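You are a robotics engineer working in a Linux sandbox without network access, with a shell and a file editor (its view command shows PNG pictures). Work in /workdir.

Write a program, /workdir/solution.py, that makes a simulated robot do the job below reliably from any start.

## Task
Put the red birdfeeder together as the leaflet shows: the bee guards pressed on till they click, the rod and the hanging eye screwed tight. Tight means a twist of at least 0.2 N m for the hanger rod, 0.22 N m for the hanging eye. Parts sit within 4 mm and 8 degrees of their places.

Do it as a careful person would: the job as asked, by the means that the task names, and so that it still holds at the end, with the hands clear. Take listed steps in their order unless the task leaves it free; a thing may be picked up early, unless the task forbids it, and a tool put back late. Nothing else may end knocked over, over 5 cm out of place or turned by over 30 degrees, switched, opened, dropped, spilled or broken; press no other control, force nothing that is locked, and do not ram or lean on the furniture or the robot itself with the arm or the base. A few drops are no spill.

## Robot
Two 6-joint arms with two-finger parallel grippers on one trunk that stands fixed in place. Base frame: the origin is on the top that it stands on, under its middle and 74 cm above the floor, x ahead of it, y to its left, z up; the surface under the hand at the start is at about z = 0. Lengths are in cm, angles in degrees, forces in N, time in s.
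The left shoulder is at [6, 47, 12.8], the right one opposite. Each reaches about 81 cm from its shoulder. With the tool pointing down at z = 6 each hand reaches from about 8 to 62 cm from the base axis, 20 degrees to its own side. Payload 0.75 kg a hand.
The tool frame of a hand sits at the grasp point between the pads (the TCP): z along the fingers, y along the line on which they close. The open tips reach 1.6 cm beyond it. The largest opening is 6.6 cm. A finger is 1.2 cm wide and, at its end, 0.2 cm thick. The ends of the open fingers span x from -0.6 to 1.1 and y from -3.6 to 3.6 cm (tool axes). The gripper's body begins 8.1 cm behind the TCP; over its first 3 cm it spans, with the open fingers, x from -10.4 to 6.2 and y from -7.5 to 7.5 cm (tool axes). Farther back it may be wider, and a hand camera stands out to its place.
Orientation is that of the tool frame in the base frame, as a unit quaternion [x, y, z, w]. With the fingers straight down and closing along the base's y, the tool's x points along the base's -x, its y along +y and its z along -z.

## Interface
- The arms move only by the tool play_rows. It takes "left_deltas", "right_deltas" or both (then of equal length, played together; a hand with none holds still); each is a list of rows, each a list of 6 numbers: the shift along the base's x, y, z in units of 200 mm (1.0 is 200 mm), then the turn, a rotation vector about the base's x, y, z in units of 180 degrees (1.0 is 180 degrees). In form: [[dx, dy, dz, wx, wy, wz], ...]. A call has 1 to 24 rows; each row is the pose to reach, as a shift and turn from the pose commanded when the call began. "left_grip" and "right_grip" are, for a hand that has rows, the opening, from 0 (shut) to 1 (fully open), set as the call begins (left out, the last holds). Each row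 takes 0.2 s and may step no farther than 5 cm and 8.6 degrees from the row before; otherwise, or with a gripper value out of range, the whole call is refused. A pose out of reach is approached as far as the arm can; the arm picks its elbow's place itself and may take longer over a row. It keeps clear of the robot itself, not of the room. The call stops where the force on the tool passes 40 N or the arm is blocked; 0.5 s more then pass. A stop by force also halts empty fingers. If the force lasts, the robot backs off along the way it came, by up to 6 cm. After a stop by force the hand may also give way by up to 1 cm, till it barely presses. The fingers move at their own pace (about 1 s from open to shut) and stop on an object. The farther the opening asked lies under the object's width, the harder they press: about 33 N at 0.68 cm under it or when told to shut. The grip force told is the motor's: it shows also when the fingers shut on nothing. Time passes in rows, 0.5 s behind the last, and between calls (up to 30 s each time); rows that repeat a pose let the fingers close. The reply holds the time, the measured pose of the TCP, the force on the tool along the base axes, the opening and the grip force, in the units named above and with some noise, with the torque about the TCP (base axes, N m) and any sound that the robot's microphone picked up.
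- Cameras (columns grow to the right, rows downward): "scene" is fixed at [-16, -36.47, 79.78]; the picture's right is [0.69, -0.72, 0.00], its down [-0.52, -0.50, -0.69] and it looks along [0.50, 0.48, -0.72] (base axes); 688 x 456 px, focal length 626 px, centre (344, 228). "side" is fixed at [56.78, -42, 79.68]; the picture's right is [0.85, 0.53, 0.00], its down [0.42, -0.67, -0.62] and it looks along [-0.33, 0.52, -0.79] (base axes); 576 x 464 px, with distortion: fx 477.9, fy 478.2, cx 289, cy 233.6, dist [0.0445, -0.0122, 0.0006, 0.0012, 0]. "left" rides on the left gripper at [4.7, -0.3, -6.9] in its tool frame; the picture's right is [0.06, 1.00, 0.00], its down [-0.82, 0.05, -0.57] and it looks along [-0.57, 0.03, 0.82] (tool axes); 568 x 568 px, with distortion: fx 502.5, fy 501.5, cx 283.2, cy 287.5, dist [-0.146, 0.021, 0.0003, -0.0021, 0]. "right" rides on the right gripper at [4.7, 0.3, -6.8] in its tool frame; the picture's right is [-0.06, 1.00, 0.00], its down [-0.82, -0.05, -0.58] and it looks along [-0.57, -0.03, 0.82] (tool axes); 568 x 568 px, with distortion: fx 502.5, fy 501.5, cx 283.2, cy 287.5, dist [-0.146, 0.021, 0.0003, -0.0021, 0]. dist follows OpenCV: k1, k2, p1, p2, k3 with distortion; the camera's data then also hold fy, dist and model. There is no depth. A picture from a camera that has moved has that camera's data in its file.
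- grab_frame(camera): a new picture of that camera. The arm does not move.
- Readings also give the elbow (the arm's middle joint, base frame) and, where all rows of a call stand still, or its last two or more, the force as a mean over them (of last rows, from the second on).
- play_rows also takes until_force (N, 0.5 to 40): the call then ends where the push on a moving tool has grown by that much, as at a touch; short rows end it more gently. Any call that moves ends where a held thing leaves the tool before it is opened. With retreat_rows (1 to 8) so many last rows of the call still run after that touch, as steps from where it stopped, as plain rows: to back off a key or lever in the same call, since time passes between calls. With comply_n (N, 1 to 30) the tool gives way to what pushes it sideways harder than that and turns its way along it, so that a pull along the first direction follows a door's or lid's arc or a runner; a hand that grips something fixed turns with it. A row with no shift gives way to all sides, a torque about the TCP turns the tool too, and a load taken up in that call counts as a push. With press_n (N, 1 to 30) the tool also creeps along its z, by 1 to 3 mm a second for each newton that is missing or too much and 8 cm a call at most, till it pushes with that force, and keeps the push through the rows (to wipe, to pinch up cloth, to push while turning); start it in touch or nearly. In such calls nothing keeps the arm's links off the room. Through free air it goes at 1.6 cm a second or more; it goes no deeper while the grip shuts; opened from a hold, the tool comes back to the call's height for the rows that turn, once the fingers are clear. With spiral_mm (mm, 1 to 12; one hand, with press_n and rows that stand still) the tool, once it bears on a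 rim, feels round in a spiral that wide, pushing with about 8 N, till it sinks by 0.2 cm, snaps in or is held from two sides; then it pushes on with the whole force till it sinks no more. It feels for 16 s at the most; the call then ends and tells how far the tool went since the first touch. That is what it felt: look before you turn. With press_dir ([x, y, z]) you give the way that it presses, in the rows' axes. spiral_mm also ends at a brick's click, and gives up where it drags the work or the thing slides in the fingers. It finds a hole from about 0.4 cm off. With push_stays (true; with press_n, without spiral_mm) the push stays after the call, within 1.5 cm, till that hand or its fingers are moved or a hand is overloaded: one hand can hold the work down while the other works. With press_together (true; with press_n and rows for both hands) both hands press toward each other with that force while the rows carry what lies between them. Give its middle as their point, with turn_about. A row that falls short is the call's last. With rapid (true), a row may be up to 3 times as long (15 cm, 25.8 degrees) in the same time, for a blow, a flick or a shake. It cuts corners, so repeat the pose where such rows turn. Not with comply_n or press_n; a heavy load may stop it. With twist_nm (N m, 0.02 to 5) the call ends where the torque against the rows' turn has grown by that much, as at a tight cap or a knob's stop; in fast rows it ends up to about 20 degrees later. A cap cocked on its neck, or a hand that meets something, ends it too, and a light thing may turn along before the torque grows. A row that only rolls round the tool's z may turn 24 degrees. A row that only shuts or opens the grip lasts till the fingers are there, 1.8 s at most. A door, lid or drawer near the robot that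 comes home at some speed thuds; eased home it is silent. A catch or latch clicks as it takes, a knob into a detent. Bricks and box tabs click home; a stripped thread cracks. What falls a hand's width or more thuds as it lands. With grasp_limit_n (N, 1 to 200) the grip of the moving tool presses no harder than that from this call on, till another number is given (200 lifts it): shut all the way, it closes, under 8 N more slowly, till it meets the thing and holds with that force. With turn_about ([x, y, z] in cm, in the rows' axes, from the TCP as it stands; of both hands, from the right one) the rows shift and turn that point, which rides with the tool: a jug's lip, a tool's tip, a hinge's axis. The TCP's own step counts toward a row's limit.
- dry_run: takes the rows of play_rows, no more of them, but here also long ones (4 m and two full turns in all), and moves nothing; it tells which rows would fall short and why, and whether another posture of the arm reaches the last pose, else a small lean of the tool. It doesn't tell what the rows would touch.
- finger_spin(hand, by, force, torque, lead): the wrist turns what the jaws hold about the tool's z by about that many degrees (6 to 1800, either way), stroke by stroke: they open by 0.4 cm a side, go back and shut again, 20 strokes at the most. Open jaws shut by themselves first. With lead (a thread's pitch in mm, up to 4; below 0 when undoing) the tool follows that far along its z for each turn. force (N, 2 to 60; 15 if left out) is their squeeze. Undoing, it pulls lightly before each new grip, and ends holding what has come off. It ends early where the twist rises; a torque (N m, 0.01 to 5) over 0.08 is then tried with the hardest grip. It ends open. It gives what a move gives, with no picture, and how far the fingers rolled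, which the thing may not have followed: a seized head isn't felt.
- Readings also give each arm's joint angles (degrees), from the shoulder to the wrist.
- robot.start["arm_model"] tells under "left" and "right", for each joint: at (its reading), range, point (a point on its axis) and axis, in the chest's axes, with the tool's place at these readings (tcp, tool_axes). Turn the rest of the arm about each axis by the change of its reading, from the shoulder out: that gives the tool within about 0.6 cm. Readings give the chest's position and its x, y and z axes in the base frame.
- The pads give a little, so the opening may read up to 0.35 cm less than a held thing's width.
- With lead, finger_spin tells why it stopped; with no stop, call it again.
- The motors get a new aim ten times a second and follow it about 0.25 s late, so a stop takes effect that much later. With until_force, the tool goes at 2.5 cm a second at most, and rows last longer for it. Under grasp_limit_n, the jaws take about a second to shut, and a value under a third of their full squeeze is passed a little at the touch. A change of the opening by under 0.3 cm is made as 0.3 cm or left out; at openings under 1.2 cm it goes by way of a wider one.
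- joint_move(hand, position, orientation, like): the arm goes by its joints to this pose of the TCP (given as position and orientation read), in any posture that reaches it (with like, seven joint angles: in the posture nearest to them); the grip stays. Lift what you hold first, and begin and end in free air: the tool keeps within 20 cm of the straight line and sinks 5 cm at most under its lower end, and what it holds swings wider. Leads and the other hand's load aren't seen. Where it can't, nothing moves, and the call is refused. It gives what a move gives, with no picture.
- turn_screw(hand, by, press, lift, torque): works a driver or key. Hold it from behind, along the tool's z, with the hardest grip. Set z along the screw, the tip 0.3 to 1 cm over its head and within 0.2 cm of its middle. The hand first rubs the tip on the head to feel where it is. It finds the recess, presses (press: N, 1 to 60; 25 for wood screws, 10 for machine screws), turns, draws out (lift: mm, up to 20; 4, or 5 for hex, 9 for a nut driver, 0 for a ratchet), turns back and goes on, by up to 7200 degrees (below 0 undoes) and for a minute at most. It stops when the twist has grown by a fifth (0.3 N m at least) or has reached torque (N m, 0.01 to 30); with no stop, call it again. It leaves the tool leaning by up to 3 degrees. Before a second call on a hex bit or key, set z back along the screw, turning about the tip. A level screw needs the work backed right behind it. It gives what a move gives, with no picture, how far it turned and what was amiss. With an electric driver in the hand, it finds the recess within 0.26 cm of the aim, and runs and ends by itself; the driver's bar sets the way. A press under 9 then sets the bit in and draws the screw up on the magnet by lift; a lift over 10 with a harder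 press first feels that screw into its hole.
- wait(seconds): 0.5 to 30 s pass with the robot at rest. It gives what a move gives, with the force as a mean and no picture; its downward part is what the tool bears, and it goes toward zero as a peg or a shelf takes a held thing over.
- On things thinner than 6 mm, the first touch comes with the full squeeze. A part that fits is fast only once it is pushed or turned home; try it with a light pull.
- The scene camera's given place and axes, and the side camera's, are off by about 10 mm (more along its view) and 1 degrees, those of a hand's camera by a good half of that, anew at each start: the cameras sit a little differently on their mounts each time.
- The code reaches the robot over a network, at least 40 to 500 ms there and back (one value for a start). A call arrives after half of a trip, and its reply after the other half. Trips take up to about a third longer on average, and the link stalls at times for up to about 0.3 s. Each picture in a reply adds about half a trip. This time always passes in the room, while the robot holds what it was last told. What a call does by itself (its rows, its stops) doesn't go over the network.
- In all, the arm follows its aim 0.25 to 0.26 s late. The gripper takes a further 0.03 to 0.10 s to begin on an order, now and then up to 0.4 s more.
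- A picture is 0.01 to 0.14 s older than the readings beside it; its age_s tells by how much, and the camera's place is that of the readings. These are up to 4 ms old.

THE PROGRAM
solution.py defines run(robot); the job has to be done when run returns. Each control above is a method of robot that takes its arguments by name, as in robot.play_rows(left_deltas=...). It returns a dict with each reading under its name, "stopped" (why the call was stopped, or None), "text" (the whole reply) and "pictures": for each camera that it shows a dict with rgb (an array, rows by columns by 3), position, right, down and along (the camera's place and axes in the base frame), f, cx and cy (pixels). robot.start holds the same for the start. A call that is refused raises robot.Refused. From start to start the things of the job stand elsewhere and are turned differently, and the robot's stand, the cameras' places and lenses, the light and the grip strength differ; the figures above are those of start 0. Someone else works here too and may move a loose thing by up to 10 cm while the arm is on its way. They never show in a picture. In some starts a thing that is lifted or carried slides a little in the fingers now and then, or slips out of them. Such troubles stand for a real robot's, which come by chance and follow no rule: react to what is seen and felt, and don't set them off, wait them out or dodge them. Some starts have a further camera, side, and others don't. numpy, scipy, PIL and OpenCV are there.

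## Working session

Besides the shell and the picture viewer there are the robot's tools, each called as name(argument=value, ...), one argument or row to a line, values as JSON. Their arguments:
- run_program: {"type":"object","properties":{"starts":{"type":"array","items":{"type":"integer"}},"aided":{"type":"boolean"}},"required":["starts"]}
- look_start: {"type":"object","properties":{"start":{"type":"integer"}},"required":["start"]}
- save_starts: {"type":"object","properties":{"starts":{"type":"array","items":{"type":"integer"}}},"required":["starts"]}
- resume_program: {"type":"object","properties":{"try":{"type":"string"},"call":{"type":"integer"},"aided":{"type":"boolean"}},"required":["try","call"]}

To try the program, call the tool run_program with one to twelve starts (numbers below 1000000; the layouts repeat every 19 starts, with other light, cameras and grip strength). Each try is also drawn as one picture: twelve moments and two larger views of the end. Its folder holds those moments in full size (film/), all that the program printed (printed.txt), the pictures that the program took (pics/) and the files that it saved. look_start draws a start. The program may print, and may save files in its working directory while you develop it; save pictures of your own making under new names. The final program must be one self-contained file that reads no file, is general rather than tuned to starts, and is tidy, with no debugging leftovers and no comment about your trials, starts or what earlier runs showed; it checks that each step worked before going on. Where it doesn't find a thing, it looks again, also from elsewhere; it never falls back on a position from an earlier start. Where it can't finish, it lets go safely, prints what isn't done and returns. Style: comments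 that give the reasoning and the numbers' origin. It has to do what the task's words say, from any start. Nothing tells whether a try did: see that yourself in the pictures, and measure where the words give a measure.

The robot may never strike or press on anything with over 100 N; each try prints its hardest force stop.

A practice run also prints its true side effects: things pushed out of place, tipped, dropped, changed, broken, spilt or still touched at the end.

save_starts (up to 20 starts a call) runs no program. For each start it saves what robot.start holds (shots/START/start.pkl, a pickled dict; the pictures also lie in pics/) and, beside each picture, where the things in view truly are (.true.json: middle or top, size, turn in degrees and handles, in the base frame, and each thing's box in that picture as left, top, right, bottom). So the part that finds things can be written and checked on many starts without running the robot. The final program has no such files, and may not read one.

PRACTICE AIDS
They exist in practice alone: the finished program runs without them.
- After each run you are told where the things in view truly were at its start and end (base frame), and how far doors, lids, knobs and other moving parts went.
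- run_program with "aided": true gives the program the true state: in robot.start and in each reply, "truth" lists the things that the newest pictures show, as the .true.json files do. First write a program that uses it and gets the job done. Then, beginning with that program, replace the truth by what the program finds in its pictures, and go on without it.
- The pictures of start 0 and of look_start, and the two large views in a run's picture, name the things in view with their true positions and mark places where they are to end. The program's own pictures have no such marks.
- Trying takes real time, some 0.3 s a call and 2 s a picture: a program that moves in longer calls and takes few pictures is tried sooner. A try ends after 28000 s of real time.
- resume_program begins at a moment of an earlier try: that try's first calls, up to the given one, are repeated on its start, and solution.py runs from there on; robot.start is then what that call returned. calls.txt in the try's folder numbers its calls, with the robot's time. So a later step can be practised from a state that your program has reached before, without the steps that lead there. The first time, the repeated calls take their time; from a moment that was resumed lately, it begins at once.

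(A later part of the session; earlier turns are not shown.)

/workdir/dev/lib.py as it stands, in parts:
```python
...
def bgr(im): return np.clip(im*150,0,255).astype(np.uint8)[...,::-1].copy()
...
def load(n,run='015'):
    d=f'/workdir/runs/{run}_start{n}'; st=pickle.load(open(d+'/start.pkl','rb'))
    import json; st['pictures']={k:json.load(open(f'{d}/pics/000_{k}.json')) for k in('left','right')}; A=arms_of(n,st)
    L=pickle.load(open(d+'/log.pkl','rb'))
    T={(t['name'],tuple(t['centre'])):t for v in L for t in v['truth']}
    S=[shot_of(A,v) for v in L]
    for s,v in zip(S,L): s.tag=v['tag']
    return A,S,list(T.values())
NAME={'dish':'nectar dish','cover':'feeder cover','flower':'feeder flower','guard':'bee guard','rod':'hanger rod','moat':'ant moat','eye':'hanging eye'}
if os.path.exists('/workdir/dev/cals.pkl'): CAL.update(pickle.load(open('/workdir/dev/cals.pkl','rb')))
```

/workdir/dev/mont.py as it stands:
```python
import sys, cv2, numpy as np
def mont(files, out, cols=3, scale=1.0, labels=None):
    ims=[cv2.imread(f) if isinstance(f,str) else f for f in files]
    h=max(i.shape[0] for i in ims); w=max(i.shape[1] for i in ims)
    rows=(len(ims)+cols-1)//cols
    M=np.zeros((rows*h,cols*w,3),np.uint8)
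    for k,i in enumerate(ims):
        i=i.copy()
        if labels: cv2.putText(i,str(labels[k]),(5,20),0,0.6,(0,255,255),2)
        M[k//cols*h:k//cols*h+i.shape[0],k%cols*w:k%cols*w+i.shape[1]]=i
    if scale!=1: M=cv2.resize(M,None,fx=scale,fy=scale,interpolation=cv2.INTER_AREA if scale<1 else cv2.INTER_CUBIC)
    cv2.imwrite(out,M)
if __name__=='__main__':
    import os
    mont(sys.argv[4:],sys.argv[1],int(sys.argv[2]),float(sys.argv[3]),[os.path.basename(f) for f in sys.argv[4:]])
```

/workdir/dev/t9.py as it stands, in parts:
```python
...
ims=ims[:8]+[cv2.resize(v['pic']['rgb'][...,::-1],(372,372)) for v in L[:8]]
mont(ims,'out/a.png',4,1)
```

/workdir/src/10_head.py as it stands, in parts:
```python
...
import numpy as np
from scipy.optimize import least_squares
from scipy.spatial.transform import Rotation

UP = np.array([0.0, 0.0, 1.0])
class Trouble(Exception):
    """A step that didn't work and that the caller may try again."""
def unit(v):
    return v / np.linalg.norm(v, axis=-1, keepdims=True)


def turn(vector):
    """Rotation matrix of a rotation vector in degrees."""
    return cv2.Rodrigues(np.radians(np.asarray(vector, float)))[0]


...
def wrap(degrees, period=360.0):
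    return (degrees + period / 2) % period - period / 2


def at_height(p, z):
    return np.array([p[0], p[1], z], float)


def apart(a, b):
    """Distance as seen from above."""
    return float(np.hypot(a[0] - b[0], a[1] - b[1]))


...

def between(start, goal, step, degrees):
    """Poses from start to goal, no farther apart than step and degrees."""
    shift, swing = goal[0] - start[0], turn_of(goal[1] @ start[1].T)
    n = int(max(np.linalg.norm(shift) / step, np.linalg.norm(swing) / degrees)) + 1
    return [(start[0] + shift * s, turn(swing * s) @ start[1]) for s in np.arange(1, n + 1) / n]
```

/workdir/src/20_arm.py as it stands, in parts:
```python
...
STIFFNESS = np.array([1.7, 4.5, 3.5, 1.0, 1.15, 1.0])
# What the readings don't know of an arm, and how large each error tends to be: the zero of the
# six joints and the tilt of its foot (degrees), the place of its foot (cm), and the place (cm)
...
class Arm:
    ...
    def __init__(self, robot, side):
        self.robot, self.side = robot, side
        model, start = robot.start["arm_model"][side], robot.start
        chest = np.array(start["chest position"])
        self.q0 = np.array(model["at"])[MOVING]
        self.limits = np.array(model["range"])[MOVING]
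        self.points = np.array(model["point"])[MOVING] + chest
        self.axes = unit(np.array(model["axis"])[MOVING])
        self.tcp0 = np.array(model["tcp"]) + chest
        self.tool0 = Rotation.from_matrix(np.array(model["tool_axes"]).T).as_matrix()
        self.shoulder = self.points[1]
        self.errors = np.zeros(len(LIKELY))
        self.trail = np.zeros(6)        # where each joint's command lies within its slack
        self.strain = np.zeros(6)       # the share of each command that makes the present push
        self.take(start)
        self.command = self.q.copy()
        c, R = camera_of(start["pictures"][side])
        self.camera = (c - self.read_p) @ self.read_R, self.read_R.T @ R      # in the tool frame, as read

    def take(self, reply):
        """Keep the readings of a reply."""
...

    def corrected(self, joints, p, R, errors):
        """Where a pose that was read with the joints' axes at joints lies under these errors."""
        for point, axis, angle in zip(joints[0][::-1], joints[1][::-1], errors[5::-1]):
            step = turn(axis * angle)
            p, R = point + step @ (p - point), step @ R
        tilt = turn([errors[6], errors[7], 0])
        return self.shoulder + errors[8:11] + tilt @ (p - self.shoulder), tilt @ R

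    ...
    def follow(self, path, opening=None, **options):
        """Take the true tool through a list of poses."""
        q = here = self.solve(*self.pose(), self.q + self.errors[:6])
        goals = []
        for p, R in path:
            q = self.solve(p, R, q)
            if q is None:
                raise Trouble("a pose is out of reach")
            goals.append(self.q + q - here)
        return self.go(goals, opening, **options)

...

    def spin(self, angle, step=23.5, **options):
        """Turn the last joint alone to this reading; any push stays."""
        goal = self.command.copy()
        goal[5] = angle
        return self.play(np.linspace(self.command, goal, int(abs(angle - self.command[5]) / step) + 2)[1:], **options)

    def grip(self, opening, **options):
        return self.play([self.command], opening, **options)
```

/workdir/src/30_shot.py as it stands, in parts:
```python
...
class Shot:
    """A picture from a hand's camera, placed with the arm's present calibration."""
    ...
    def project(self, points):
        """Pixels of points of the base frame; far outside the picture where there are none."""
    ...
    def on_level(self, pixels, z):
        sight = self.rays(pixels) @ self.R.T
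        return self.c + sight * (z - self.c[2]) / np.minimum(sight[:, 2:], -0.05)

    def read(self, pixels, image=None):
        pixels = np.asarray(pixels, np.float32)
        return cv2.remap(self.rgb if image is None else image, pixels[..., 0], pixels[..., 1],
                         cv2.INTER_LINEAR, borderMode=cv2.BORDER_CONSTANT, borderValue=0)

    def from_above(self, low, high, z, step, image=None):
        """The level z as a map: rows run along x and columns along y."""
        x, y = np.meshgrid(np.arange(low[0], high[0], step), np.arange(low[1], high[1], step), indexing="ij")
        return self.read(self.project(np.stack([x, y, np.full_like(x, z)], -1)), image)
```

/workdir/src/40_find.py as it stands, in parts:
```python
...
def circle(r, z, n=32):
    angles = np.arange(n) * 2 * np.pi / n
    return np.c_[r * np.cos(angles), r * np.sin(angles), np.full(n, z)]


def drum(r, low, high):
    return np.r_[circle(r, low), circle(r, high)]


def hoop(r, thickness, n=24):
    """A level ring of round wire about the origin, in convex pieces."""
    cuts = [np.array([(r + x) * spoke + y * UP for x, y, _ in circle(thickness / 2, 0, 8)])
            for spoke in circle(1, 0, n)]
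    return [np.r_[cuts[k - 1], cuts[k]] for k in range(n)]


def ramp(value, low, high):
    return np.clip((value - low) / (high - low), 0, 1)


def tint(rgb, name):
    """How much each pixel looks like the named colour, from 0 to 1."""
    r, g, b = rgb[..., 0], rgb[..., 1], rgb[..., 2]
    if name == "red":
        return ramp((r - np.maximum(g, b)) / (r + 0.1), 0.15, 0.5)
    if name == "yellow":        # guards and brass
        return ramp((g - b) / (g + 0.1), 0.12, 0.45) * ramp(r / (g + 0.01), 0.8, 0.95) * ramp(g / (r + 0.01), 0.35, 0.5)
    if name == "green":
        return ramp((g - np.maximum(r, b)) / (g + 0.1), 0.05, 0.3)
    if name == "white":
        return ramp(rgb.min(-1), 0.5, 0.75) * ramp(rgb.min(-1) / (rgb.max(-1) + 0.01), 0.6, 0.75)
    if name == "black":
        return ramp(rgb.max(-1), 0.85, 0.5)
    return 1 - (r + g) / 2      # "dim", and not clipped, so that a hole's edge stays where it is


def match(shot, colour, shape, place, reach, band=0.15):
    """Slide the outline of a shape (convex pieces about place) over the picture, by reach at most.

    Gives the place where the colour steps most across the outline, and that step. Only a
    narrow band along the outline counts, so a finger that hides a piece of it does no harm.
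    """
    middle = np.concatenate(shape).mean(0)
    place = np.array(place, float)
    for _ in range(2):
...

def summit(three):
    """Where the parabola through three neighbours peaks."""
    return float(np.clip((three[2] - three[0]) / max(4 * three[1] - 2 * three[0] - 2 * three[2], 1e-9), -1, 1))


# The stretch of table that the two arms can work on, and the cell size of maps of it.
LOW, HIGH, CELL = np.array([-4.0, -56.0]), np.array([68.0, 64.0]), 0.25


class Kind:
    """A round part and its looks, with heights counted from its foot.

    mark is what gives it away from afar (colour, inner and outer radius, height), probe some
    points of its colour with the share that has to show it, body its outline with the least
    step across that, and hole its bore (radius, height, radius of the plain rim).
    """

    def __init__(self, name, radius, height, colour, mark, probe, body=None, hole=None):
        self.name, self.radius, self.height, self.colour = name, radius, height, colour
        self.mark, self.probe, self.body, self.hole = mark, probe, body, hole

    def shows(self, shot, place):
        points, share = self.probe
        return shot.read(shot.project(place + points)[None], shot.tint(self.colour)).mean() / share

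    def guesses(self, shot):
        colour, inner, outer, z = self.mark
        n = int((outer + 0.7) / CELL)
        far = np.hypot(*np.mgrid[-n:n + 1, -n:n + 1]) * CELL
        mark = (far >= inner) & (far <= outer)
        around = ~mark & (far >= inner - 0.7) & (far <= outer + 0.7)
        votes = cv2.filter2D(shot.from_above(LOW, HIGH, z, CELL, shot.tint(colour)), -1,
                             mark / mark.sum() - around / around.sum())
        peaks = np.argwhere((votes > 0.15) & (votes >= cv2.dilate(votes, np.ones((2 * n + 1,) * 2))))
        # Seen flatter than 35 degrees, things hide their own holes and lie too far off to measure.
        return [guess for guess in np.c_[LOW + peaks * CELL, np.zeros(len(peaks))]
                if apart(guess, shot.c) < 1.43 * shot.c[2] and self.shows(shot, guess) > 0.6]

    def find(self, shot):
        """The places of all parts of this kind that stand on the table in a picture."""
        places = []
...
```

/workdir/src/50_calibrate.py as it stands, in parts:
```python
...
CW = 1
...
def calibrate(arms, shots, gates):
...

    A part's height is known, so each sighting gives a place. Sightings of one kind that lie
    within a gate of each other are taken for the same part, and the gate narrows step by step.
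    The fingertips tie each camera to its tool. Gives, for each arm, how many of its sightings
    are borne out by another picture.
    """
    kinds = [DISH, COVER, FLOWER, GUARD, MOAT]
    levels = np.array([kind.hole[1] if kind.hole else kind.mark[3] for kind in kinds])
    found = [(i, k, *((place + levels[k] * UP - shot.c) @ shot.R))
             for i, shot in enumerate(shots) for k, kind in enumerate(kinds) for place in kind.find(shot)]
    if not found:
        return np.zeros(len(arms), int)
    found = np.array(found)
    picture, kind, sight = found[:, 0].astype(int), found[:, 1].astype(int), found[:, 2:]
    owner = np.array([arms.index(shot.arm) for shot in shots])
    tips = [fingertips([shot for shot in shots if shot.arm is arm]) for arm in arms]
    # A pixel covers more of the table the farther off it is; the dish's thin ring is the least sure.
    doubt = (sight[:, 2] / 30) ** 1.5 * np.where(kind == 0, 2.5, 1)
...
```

```bash
cd /workdir && python - <<'E'
s=open('src/10_head.py').read()
s=s.replace("from scipy.optimize import least_squares\nfrom scipy.spatial.transform import Rotation","from scipy.spatial import ConvexHull\nfrom scipy.spatial.transform import Rotation")
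s=s[:s.index('def between')]
s=s.replace('''def at_height''','''def ramp(value, low, high):
    return np.clip((value - low) / (high - low), 0, 1)


def at_height''')
open('src/10_head.py','w').write(s)

s=open('src/20_arm.py').read()
s=s.replace('''        self.shoulder = self.points[1]
''','''        self.shoulder = self.points[1]
        self.clockwise = np.sign(self.axes[5] @ self.tool0[:, 2])       # the arms count in mirror image
        self.links = np.linalg.norm(np.diff(np.r_[self.points[[1, 2, 4]], [self.tcp0]], axis=0), axis=1)
''')
s=s.replace('''        self.take(start)
        self.command''','''        self.load = self.held = None    # the part in the hand, and its foot in the tool frame
        self.take(start)
        self.command''')
s=s.replace('''    def corrected(self''','''    def wrist(self, p, R):
        """From the shoulder to the wrist."""
        return p - self.links[2] * R[..., 2] - self.shoulder

    def awkward(self, p, R):
        """How hard the arm finds these poses, from 0 to about 1; infinite near a joint's limit."""
        wrist, along = self.wrist(p, R), R[..., 2]
        far, across = np.linalg.norm(wrist, axis=-1), unit(np.cross(UP, wrist))
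        dip = np.arccos(np.minimum(far / self.links[:2].sum(), 1))[..., None]
        forearm = np.cos(dip) * unit(wrist) + np.sin(dip) * np.cross(across, unit(wrist))
        hinge = np.cross(forearm, along)
        bend = np.degrees(np.arccos(np.clip((forearm * along).sum(-1), -1, 1)))
        twist = np.degrees(np.arctan2((along * across).sum(-1), (hinge * across).sum(-1)))
        roll = np.degrees(np.arctan2((hinge * R[..., 0]).sum(-1), (hinge * R[..., 1]).sum(-1)))
        fine = (far > 16) & (far < STRETCH) & (bend > 25) & (bend < 118) & (abs(twist) < 110) & (abs(roll) < 155)
        return np.where(fine, (roll / 155) ** 2 + 0.5 * ramp(far, STRETCH - 5, STRETCH), np.inf)

    def within_reach(self, p, R):
        """The pose's place, drawn in toward the shoulder as far as the arm's length asks."""
        wrist = self.wrist(p, R)
        most = np.sqrt((STRETCH + 0.5) ** 2 - wrist[2] ** 2)
        return p - at_height(wrist, 0) * max(1 - most / np.hypot(*wrist[:2]), 0)

    def corrected(self''')
s=s.replace('''# What the readings''','''# The most that is asked between shoulder and wrist, in cm; the straight arm has 60.6.
STRETCH = 59.3
# What the readings''')
s=s.replace('''            if q is None:
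                raise Trouble("a pose is out of reach")
''','''            if q is None or (q - self.errors[:6] < self.limits[:, 0]).any() or (q - self.errors[:6] > self.limits[:, 1]).any():
                raise Trouble("a pose is out of reach")
''')
s=s.replace('''    def spin(self, angle, step=23.5, **options):
        """Turn the last joint alone to this reading; any push stays."""
        goal = self.command.copy()
        goal[5] = angle
        return self.play(np.linspace(self.command, goal, int(abs(angle - self.command[5]) / step) + 2)[1:], **options)
''','''    def spin(self, degrees, step=23.0, **options):
        """Turn the last joint alone, clockwise; any push stays."""
        goal = self.command.copy()
        goal[5] += degrees * self.clockwise
        return self.play(np.linspace(self.command, goal, int(abs(degrees) / step) + 2)[1:], **options)

    def spin_left(self):
        """How far the last joint can still turn clockwise, short of its limit of 175 degrees."""
        return 168 - self.q[5] * self.clockwise
''')
s=s.replace('''        return self.play([self.command], opening, **options)
''','''        return self.play([self.command], opening, **options)

    def look(self):
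        return Shot(self, self.robot.grab_frame(camera=self.side)["pictures"][self.side])
''')
open('src/20_arm.py','w').write(s)

s=open('src/40_find.py').read()
a=s.index('def ramp'); b=s.index('def tint'); s=s[:a]+s[b:]
s=s.replace('return ramp(rgb.max(-1), 0.85, 0.5)','return ramp(rgb.max(-1), 0.9, 0.45)')
a=s.index('def match'); 
s=s[:a]+'''def summit(three):
    """Where the parabola through three neighbours peaks."""
    return float(np.clip((three[2] - three[0]) / max(4 * three[1] - 2 * three[0] - 2 * three[2], 1e-9), -1, 1))


def match(shot, image, shape, place, reach, band=0.15):
    """Slide the outline of a shape (convex pieces about place) over an image, by reach at most.

    Gives the place where the image steps most across the outline, and that step. Only a
    narrow band along the outline counts, so a finger that hides a piece of it does no harm.
    """
    points, cuts = np.concatenate(shape), np.cumsum([len(piece) for piece in shape])[:-1]
    middle = points.mean(0)
    for _ in range(2):
        corners = shot.project(place + points)
        if corners.min() < -900:
            return place, 0.0
        scale = shot.focal[0] / ((place + middle - shot.c) @ shot.R[:, 2])
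        blur, play = max(band * scale, 1.3), int(reach * scale) + 2
        low = np.floor(corners.min(0) - 2.5 * blur)
        size = (np.ceil(corners.max(0) + 2.5 * blur) - low + 1).astype(int)
        fine = np.zeros(size[::-1] * 3, np.uint8)
        for piece in np.split(np.rint(((corners - low) * 3 + 1) * 16).astype(np.int32), cuts):
            cv2.fillConvexPoly(fine, cv2.convexHull(piece), 255, cv2.LINE_8, 4)
        mask = cv2.resize(fine, tuple(size), interpolation=cv2.INTER_AREA).astype(np.float32) / 255
        kernel = cv2.GaussianBlur(mask, (0, 0), blur / 3) - cv2.GaussianBlur(mask, (0, 0), blur)
        window = cv2.getRectSubPix(image, tuple(size + 2 * play), tuple(low + (size - 1) / 2))
        steps = cv2.matchTemplate(window, kernel / (kernel * mask).sum(), cv2.TM_CCORR)
        row, column = np.array(np.unravel_index(steps[1:-1, 1:-1].argmax(), (2 * play - 1,) * 2)) + 1
        shift = np.array([column + summit(steps[row, column - 1:column + 2]),
                          row + summit(steps[row - 1:row + 2, column])]) - play
        place = shot.on_level(shot.project(place + middle) + shift, place[2] + middle[2])[0] - middle
        reach = min(reach, band)
    return place, float(steps[row, column])


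# The stretch of table that the two arms can work on, and the cell size of maps of it.
LOW, HIGH, CELL = np.array([-4.0, -56.0]), np.array([68.0, 64.0]), 0.25


@dataclass(eq=False)
class Kind:
    """A kind of part. Heights count from its foot."""
    name: str
    colour: str
    probe: tuple            # points that have its colour, and the share of them that has to show it
    body: tuple = None      # its outline in convex pieces, and the least step of colour across that
    hole: tuple = None      # its bore's radius and height, and the radius of the plain rim
    mark: tuple = None      # what gives it away from afar: a colour, inner and outer radius, height
    radius: float = 0.0
    height: float = 0.0
    grip: float = 0.0       # the TCP's height when it is gripped
    width: float = 0.0      # the opening that is then read
    round: bool = True

    def shows(self, shot, place, yaw=0.0):
        points, share = self.probe
        pixels = shot.project(place + points @ turn([0, 0, yaw]).T)
        return shot.read(pixels[None], shot.tint(self.colour)).mean() / share

    def find(self, shot):
        """All parts of this kind that a picture shows on the table."""
        colour, inner, outer, z = self.mark
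        n = int((outer + 0.7) / CELL)
        far = np.hypot(*np.mgrid[-n:n + 1, -n:n + 1]) * CELL
        mark = (far >= inner) & (far <= outer)
        around = ~mark & (far >= inner - 0.7) & (far <= outer + 0.7)
        votes = cv2.filter2D(shot.from_above(LOW, HIGH, z, CELL, shot.tint(colour)), -1,
                             mark / mark.sum() - around / around.sum())
        peaks = np.argwhere((votes > 0.15) & (votes >= cv2.dilate(votes, np.ones((2 * n + 1,) * 2))))
        parts = []
        for guess in np.c_[LOW + peaks * CELL, np.zeros(len(peaks))]:
            # Seen flatter than 35 degrees, things hide their own holes and lie too far off to measure.
            if apart(guess, shot.c) < 1.43 * shot.c[2] and self.shows(shot, guess) > 0.6:
                part = self.measure(shot, guess, 0.7 if self.round else 2.0)
                if part and all(apart(part.place, other.place) > 1 for other in parts):
                    parts.append(part)
        return parts

    def outline(self, shot, place, reach, yaw):
        """Fit the outline; where the part isn't round, in finer and finer turns about yaw."""
        sweeps = [[0]] if self.round else [range(0, 360, 20)] * (yaw is None) + [(-14, -7, 0, 7, 14), (-3, 0, 3)]
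        yaw = yaw or 0.0
        for sweep in sweeps:
            fits = [(*match(shot, shot.tint(self.colour), [piece @ turn([0, 0, yaw + by]).T for piece in self.body[0]],
                            place, reach), yaw + by) for by in sweep]
            place, step, yaw = max(fits, key=lambda fit: fit[1])
            reach = 0.4
        return place, step, yaw

    def measure(self, shot, guess, reach, yaw=None, held=False):
        """The part whose foot lies within about reach of guess, or None.

        The fingers hide much of a held part's outline and shade it, and its hole shows
        whatever lies below, so less is asked of it.
        """
        place, strict = np.array(guess, float), 0.4 if held else 1.0
        if self.body and not (held and self.hole):
            place, step, yaw = self.outline(shot, place, reach, yaw)
            DBG.append((self.name, 'body', step))
            if step < strict * self.body[1]:
                return None
            reach = 0.25
        if self.hole:
            r, z, rim = self.hole
            if held:
                own = np.median(shot.read(shot.project(place + circle(rim, z))[None])[0], 0)
                unlike = ramp(np.abs(shot.rgb - own).max(-1) / own.max(), 0.05, 0.25)
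                place, step = match(shot, unlike, [circle(r, z)], place, reach, band=0.06)
                DBG.append((self.name, 'held', step))
                return Part(self, place) if step > 0.3 else None
            place, step = match(shot, shot.tint("dim"), [circle(r, z)], place, reach, band=min(0.12, r * 0.6))
            light = 1 - shot.read(shot.project(place + circle(rim, z))[None], shot.tint("dim"))
            DBG.append((self.name, 'hole', step / max(np.median(light), 0.01), light.min() / max(np.median(light), 0.01)))
            if step < 0.33 * np.median(light) or light.min() < 0.7 * np.median(light):
                return None
        DBG.append((self.name, 'probe', self.shows(shot, place, yaw or 0.0)))
        return Part(self, place, yaw or 0.0) if self.shows(shot, place, yaw or 0.0) > strict else None

DBG = []

@dataclass(eq=False)
class Part:
    kind: Kind
    place: np.ndarray       # the middle of its foot
    yaw: float = 0.0
    sure: bool = False      # whether two pictures agree on it


# The parts' sizes were measured in close-ups of the hand cameras.
DISH = Kind("dish", "red", (circle(9.55, 1.8), 0.3), body=([piece + 1.8 * UP for piece in hoop(9.55, 0.7)], 0.25),
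            mark=("red", 9.25, 9.85, 1.8), radius=10.0, height=6.9, grip=5.0, width=1.15)
COVER = Kind("cover", "red", (np.r_[circle(2.5, 1.2), circle(4, 1.2)], 0.5), hole=(0.66, 2.9, 1.1),
             mark=("dim", 0, 0.66, 2.9), radius=7.45, height=2.9, grip=3.3, width=2.9)
FLOWER = Kind("flower", "white", (circle(0.9, 0.95), 0.9), hole=(0.44, 0.85, 0.75),
              mark=("dim", 0, 0.44, 0.85), radius=1.75, height=1.3, grip=2.0, width=3.25)
GUARD = Kind("bee guard", "yellow", (circle(0.4, 1.73), 0.6), hole=(0.18, 1.73, 0.38),
             body=([np.r_[drum(0.73, 0, 1.4), circle(0.5, 1.73)]], 0.6),
             mark=("yellow", 0, 0.8, 0.9), radius=0.75, height=1.73, grip=2.4, width=1.35)
# The rod is gripped by its knurled base, with its top 0.4 cm short of the palm: its collar slips.
ROD = Kind("rod", "yellow", (np.r_[circle(1, 2.2, 8), circle(0.6, 7, 8)], 0.6),
           body=([drum(1.3, 0, 2.2), drum(0.4, 2.2, 6.6), drum(0.9, 6.6, 7.0), drum(0.3, 7.0, 11.0)], 0.3),
           mark=("yellow", 0, 1.4, 1.1), radius=1.35, height=11.0, grip=3.3, width=2.55)
MOAT = Kind("moat", "green", (circle(2.1, 2.4), 0.6), hole=(0.36, 2.6, 0.58),
            body=([np.r_[circle(2.2, 0), circle(2.45, 2.4)]], 0.3),
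            mark=("green", 0, 2.5, 1.3), radius=2.5, height=2.6, grip=3.0, width=4.85)
# The eye is a barrel with a ring on top. Its yaw is the way that the ring spans, or points as it lies.
EYE_BODY = [drum(1.28, 0, 1.9)] + [piece @ turn([90, 0, 0]) + 3.4 * UP for piece in hoop(1.37, 0.6, 16)]
EYE = Kind("eye", "black", (circle(0.8, 1.9), 0.55), body=(EYE_BODY, 0.3),
           mark=("black", 0, 1.4, 1.0), radius=1.7, height=5.1, grip=2.1, width=2.45, round=False)
LYING_EYE = Kind("lying eye", "black", (circle(0.7, 1.25) - [0.8, 0, 0], 0.4),
                 body=([(piece - 2.55 * UP)[:, [2, 0, 1]] + 1.25 * UP for piece in EYE_BODY], 0.35),
                 mark=("black", 0, 1.6, 1.25), radius=2.7, height=2.6, grip=2.2, width=2.45, round=False)
LOOSE = [COVER, FLOWER, GUARD, ROD, MOAT, EYE, LYING_EYE]

# What the parts go onto, each with its foot at its top, where the part first meets it.
POST = Kind("post", "yellow", (circle(0.1, -0.3), 0.3), body=([drum(0.6, -4.5, -1.5), drum(0.3, -1.5, 0)], 0.3))
STUD = Kind("stud", "yellow", (circle(0.1, -0.3), 0.3), body=([circle(0.6, -1.5), drum(0.3, -1.5, 0)], 0.3))
PEG = Kind("peg", "red", (circle(0.3, 0), 1e-3), hole=(0.16, 0.0, 0.27))
ROD_TOP = Kind("rod's top", "yellow", (circle(0.1, -0.5), 0.3), body=([drum(0.9, -4.4, -4), drum(0.3, -4, 0)], 0.3))
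ROD_TIP = Kind("rod's tip", "yellow", (circle(0.1, -0.5), 0.3), body=([drum(0.3, -1.2, 0)], 0.3))
'''
open('src/40_find.py','w').write(s)
s=open('src/10_head.py').read()
open('src/10_head.py','w').write("from dataclasses import dataclass\n\n"+s)
s=open('src/50_calibrate.py').read()
s=s.replace("*((place + levels[k]","*((part.place + levels[k]").replace("for place in kind.find(shot)","for part in kind.find(shot)").replace(" * CW","").replace("CW = 1\n","")
open('src/50_calibrate.py','w').write(s)
E
cd dev && cat > t10.py <<'E'
from lib import *
import time
t0=time.time(); F=[]
for n in range(19,31):
    A,S,T=load(n); out=[]
    t=[t for t in T if t['name']=='hanging eye'][0]
    for i,s in enumerate(S):
        for K in (LYING_EYE,EYE):
            DBG.clear()
            for p in K.find(s):
                st=K.outline(s,p.place,0.2,p.yaw)[1]
                if apart(p.place,t['centre'])<3.5: out.append('%s%.1f/%.0f/%.2f'%(K.name[0],apart(p.place,t['centre']),wrap(p.yaw-t['yaw']+90),st))
                else: F.append((bgr(s.from_above(p.place[:2]-4,p.place[:2]+4,1.2,0.067))[:119,:119],K.name[0]+' %.2f'%st))
    print(n,*out)
print(time.time()-t0,len(F),A['left'].links,A['left'].clockwise,A['right'].clockwise,A['left'].limits,A['right'].limits)
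F=F[::max(1,len(F)//48+1)]
mont([f[0] for f in F],'out/a.png',12,1,[f[1] for f in F])
E
OMP_NUM_THREADS=1 python t10.py
```

```text
Still running in the background as job /tmp/bash_jobs.1000/b2faa6070a81 (pid 3259).
```

View /workdir/dev/out/a.png

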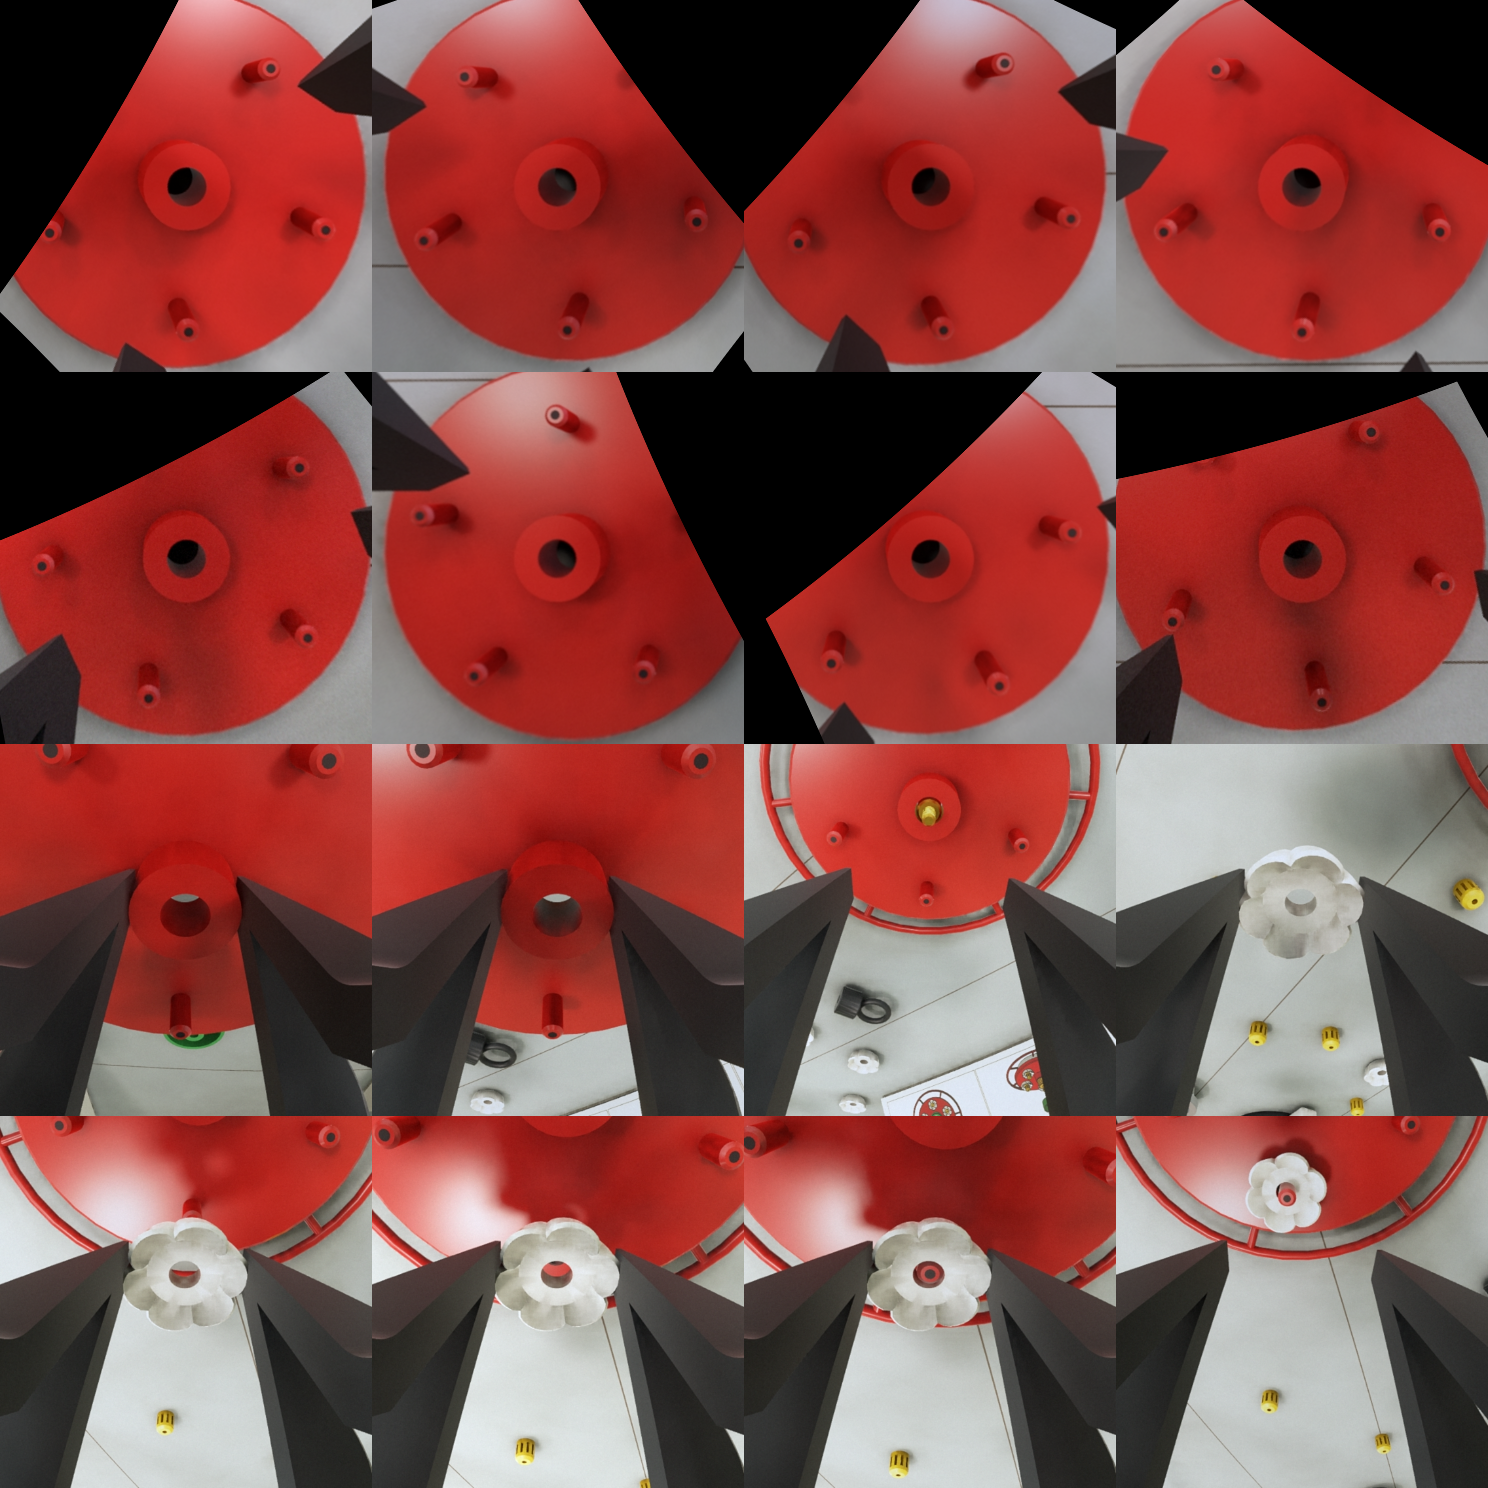

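```bash
kill -- -$(cat /tmp/bash_jobs.1000/b2faa6070a81/pid); cd /workdir/dev && cat > t11.py <<'E'
from lib import *
TT=[];FF=[]
for n in range(19,31):
    A,S,T=load(n)
    t=[t for t in T if t['name']=='hanging eye'][0]; o=[]
    for shot in S:
        colour, inner, outer, z = LYING_EYE.mark
        m = int((outer + 0.7) / CELL)
        far = np.hypot(*np.mgrid[-m:m + 1, -m:m + 1]) * CELL
        mark = (far >= inner) & (far <= outer)
        around = ~mark & (far >= inner - 0.7) & (far <= outer + 0.7)
        votes = cv2.filter2D(shot.from_above(LOW, HIGH, z, CELL, shot.tint(colour)), -1, mark / mark.sum() - around / around.sum())
        for pk in np.argwhere((votes > 0.15) & (votes >= cv2.dilate(votes, np.ones((2 * m + 1,) * 2)))):
            g=LOW+pk*CELL
            if apart(g,shot.c)<1.43*shot.c[2]: (o if apart(g,t['centre'])<2.5 else FF).append(votes[tuple(pk)])
    print(n,np.array(o))
print(np.histogram(FF,np.arange(.15,.8,.05))[0])
E
OMP_NUM_THREADS=1 python t11.py
```

```text
19 [0.45 0.34 0.43 0.44 0.58 0.42 0.39 0.25 0.45 0.49 0.33 0.26 0.36 0.48 0.36]
20 [0.23 0.42 0.53 0.33 0.51]
21 [0.42 0.52 0.33 0.43 0.55]
22 [0.6  0.38 0.51 0.46 0.57 0.59 0.31 0.36 0.55]
23 [0.32 0.39 0.43 0.44 0.57 0.32 0.5  0.31 0.31 0.33 0.26 0.5 ]
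24 [0.46 0.62 0.59 0.49 0.22 0.64]
25 [0.21 0.36 0.3  0.46 0.33]
26 [0.37 0.48 0.43 0.56 0.4  0.5  0.57 0.42 0.57 0.55 0.55 0.42 0.63]
27 [0.31 0.46 0.39 0.52 0.5  0.6  0.4  0.51]
28 [0.46 0.21 0.6  0.58]
29 [0.42 0.4  0.38 0.54 0.56 0.39 0.43 0.33 0.36 0.36 0.33 0.42 0.62]
30 [0.56 0.41 0.5  0.47 0.37 0.53 0.38 0.56 0.34 0.37 0.37 0.34 0.56]
[ 774 1998  452  439  379  447  261   41   27    7    4    5]
```

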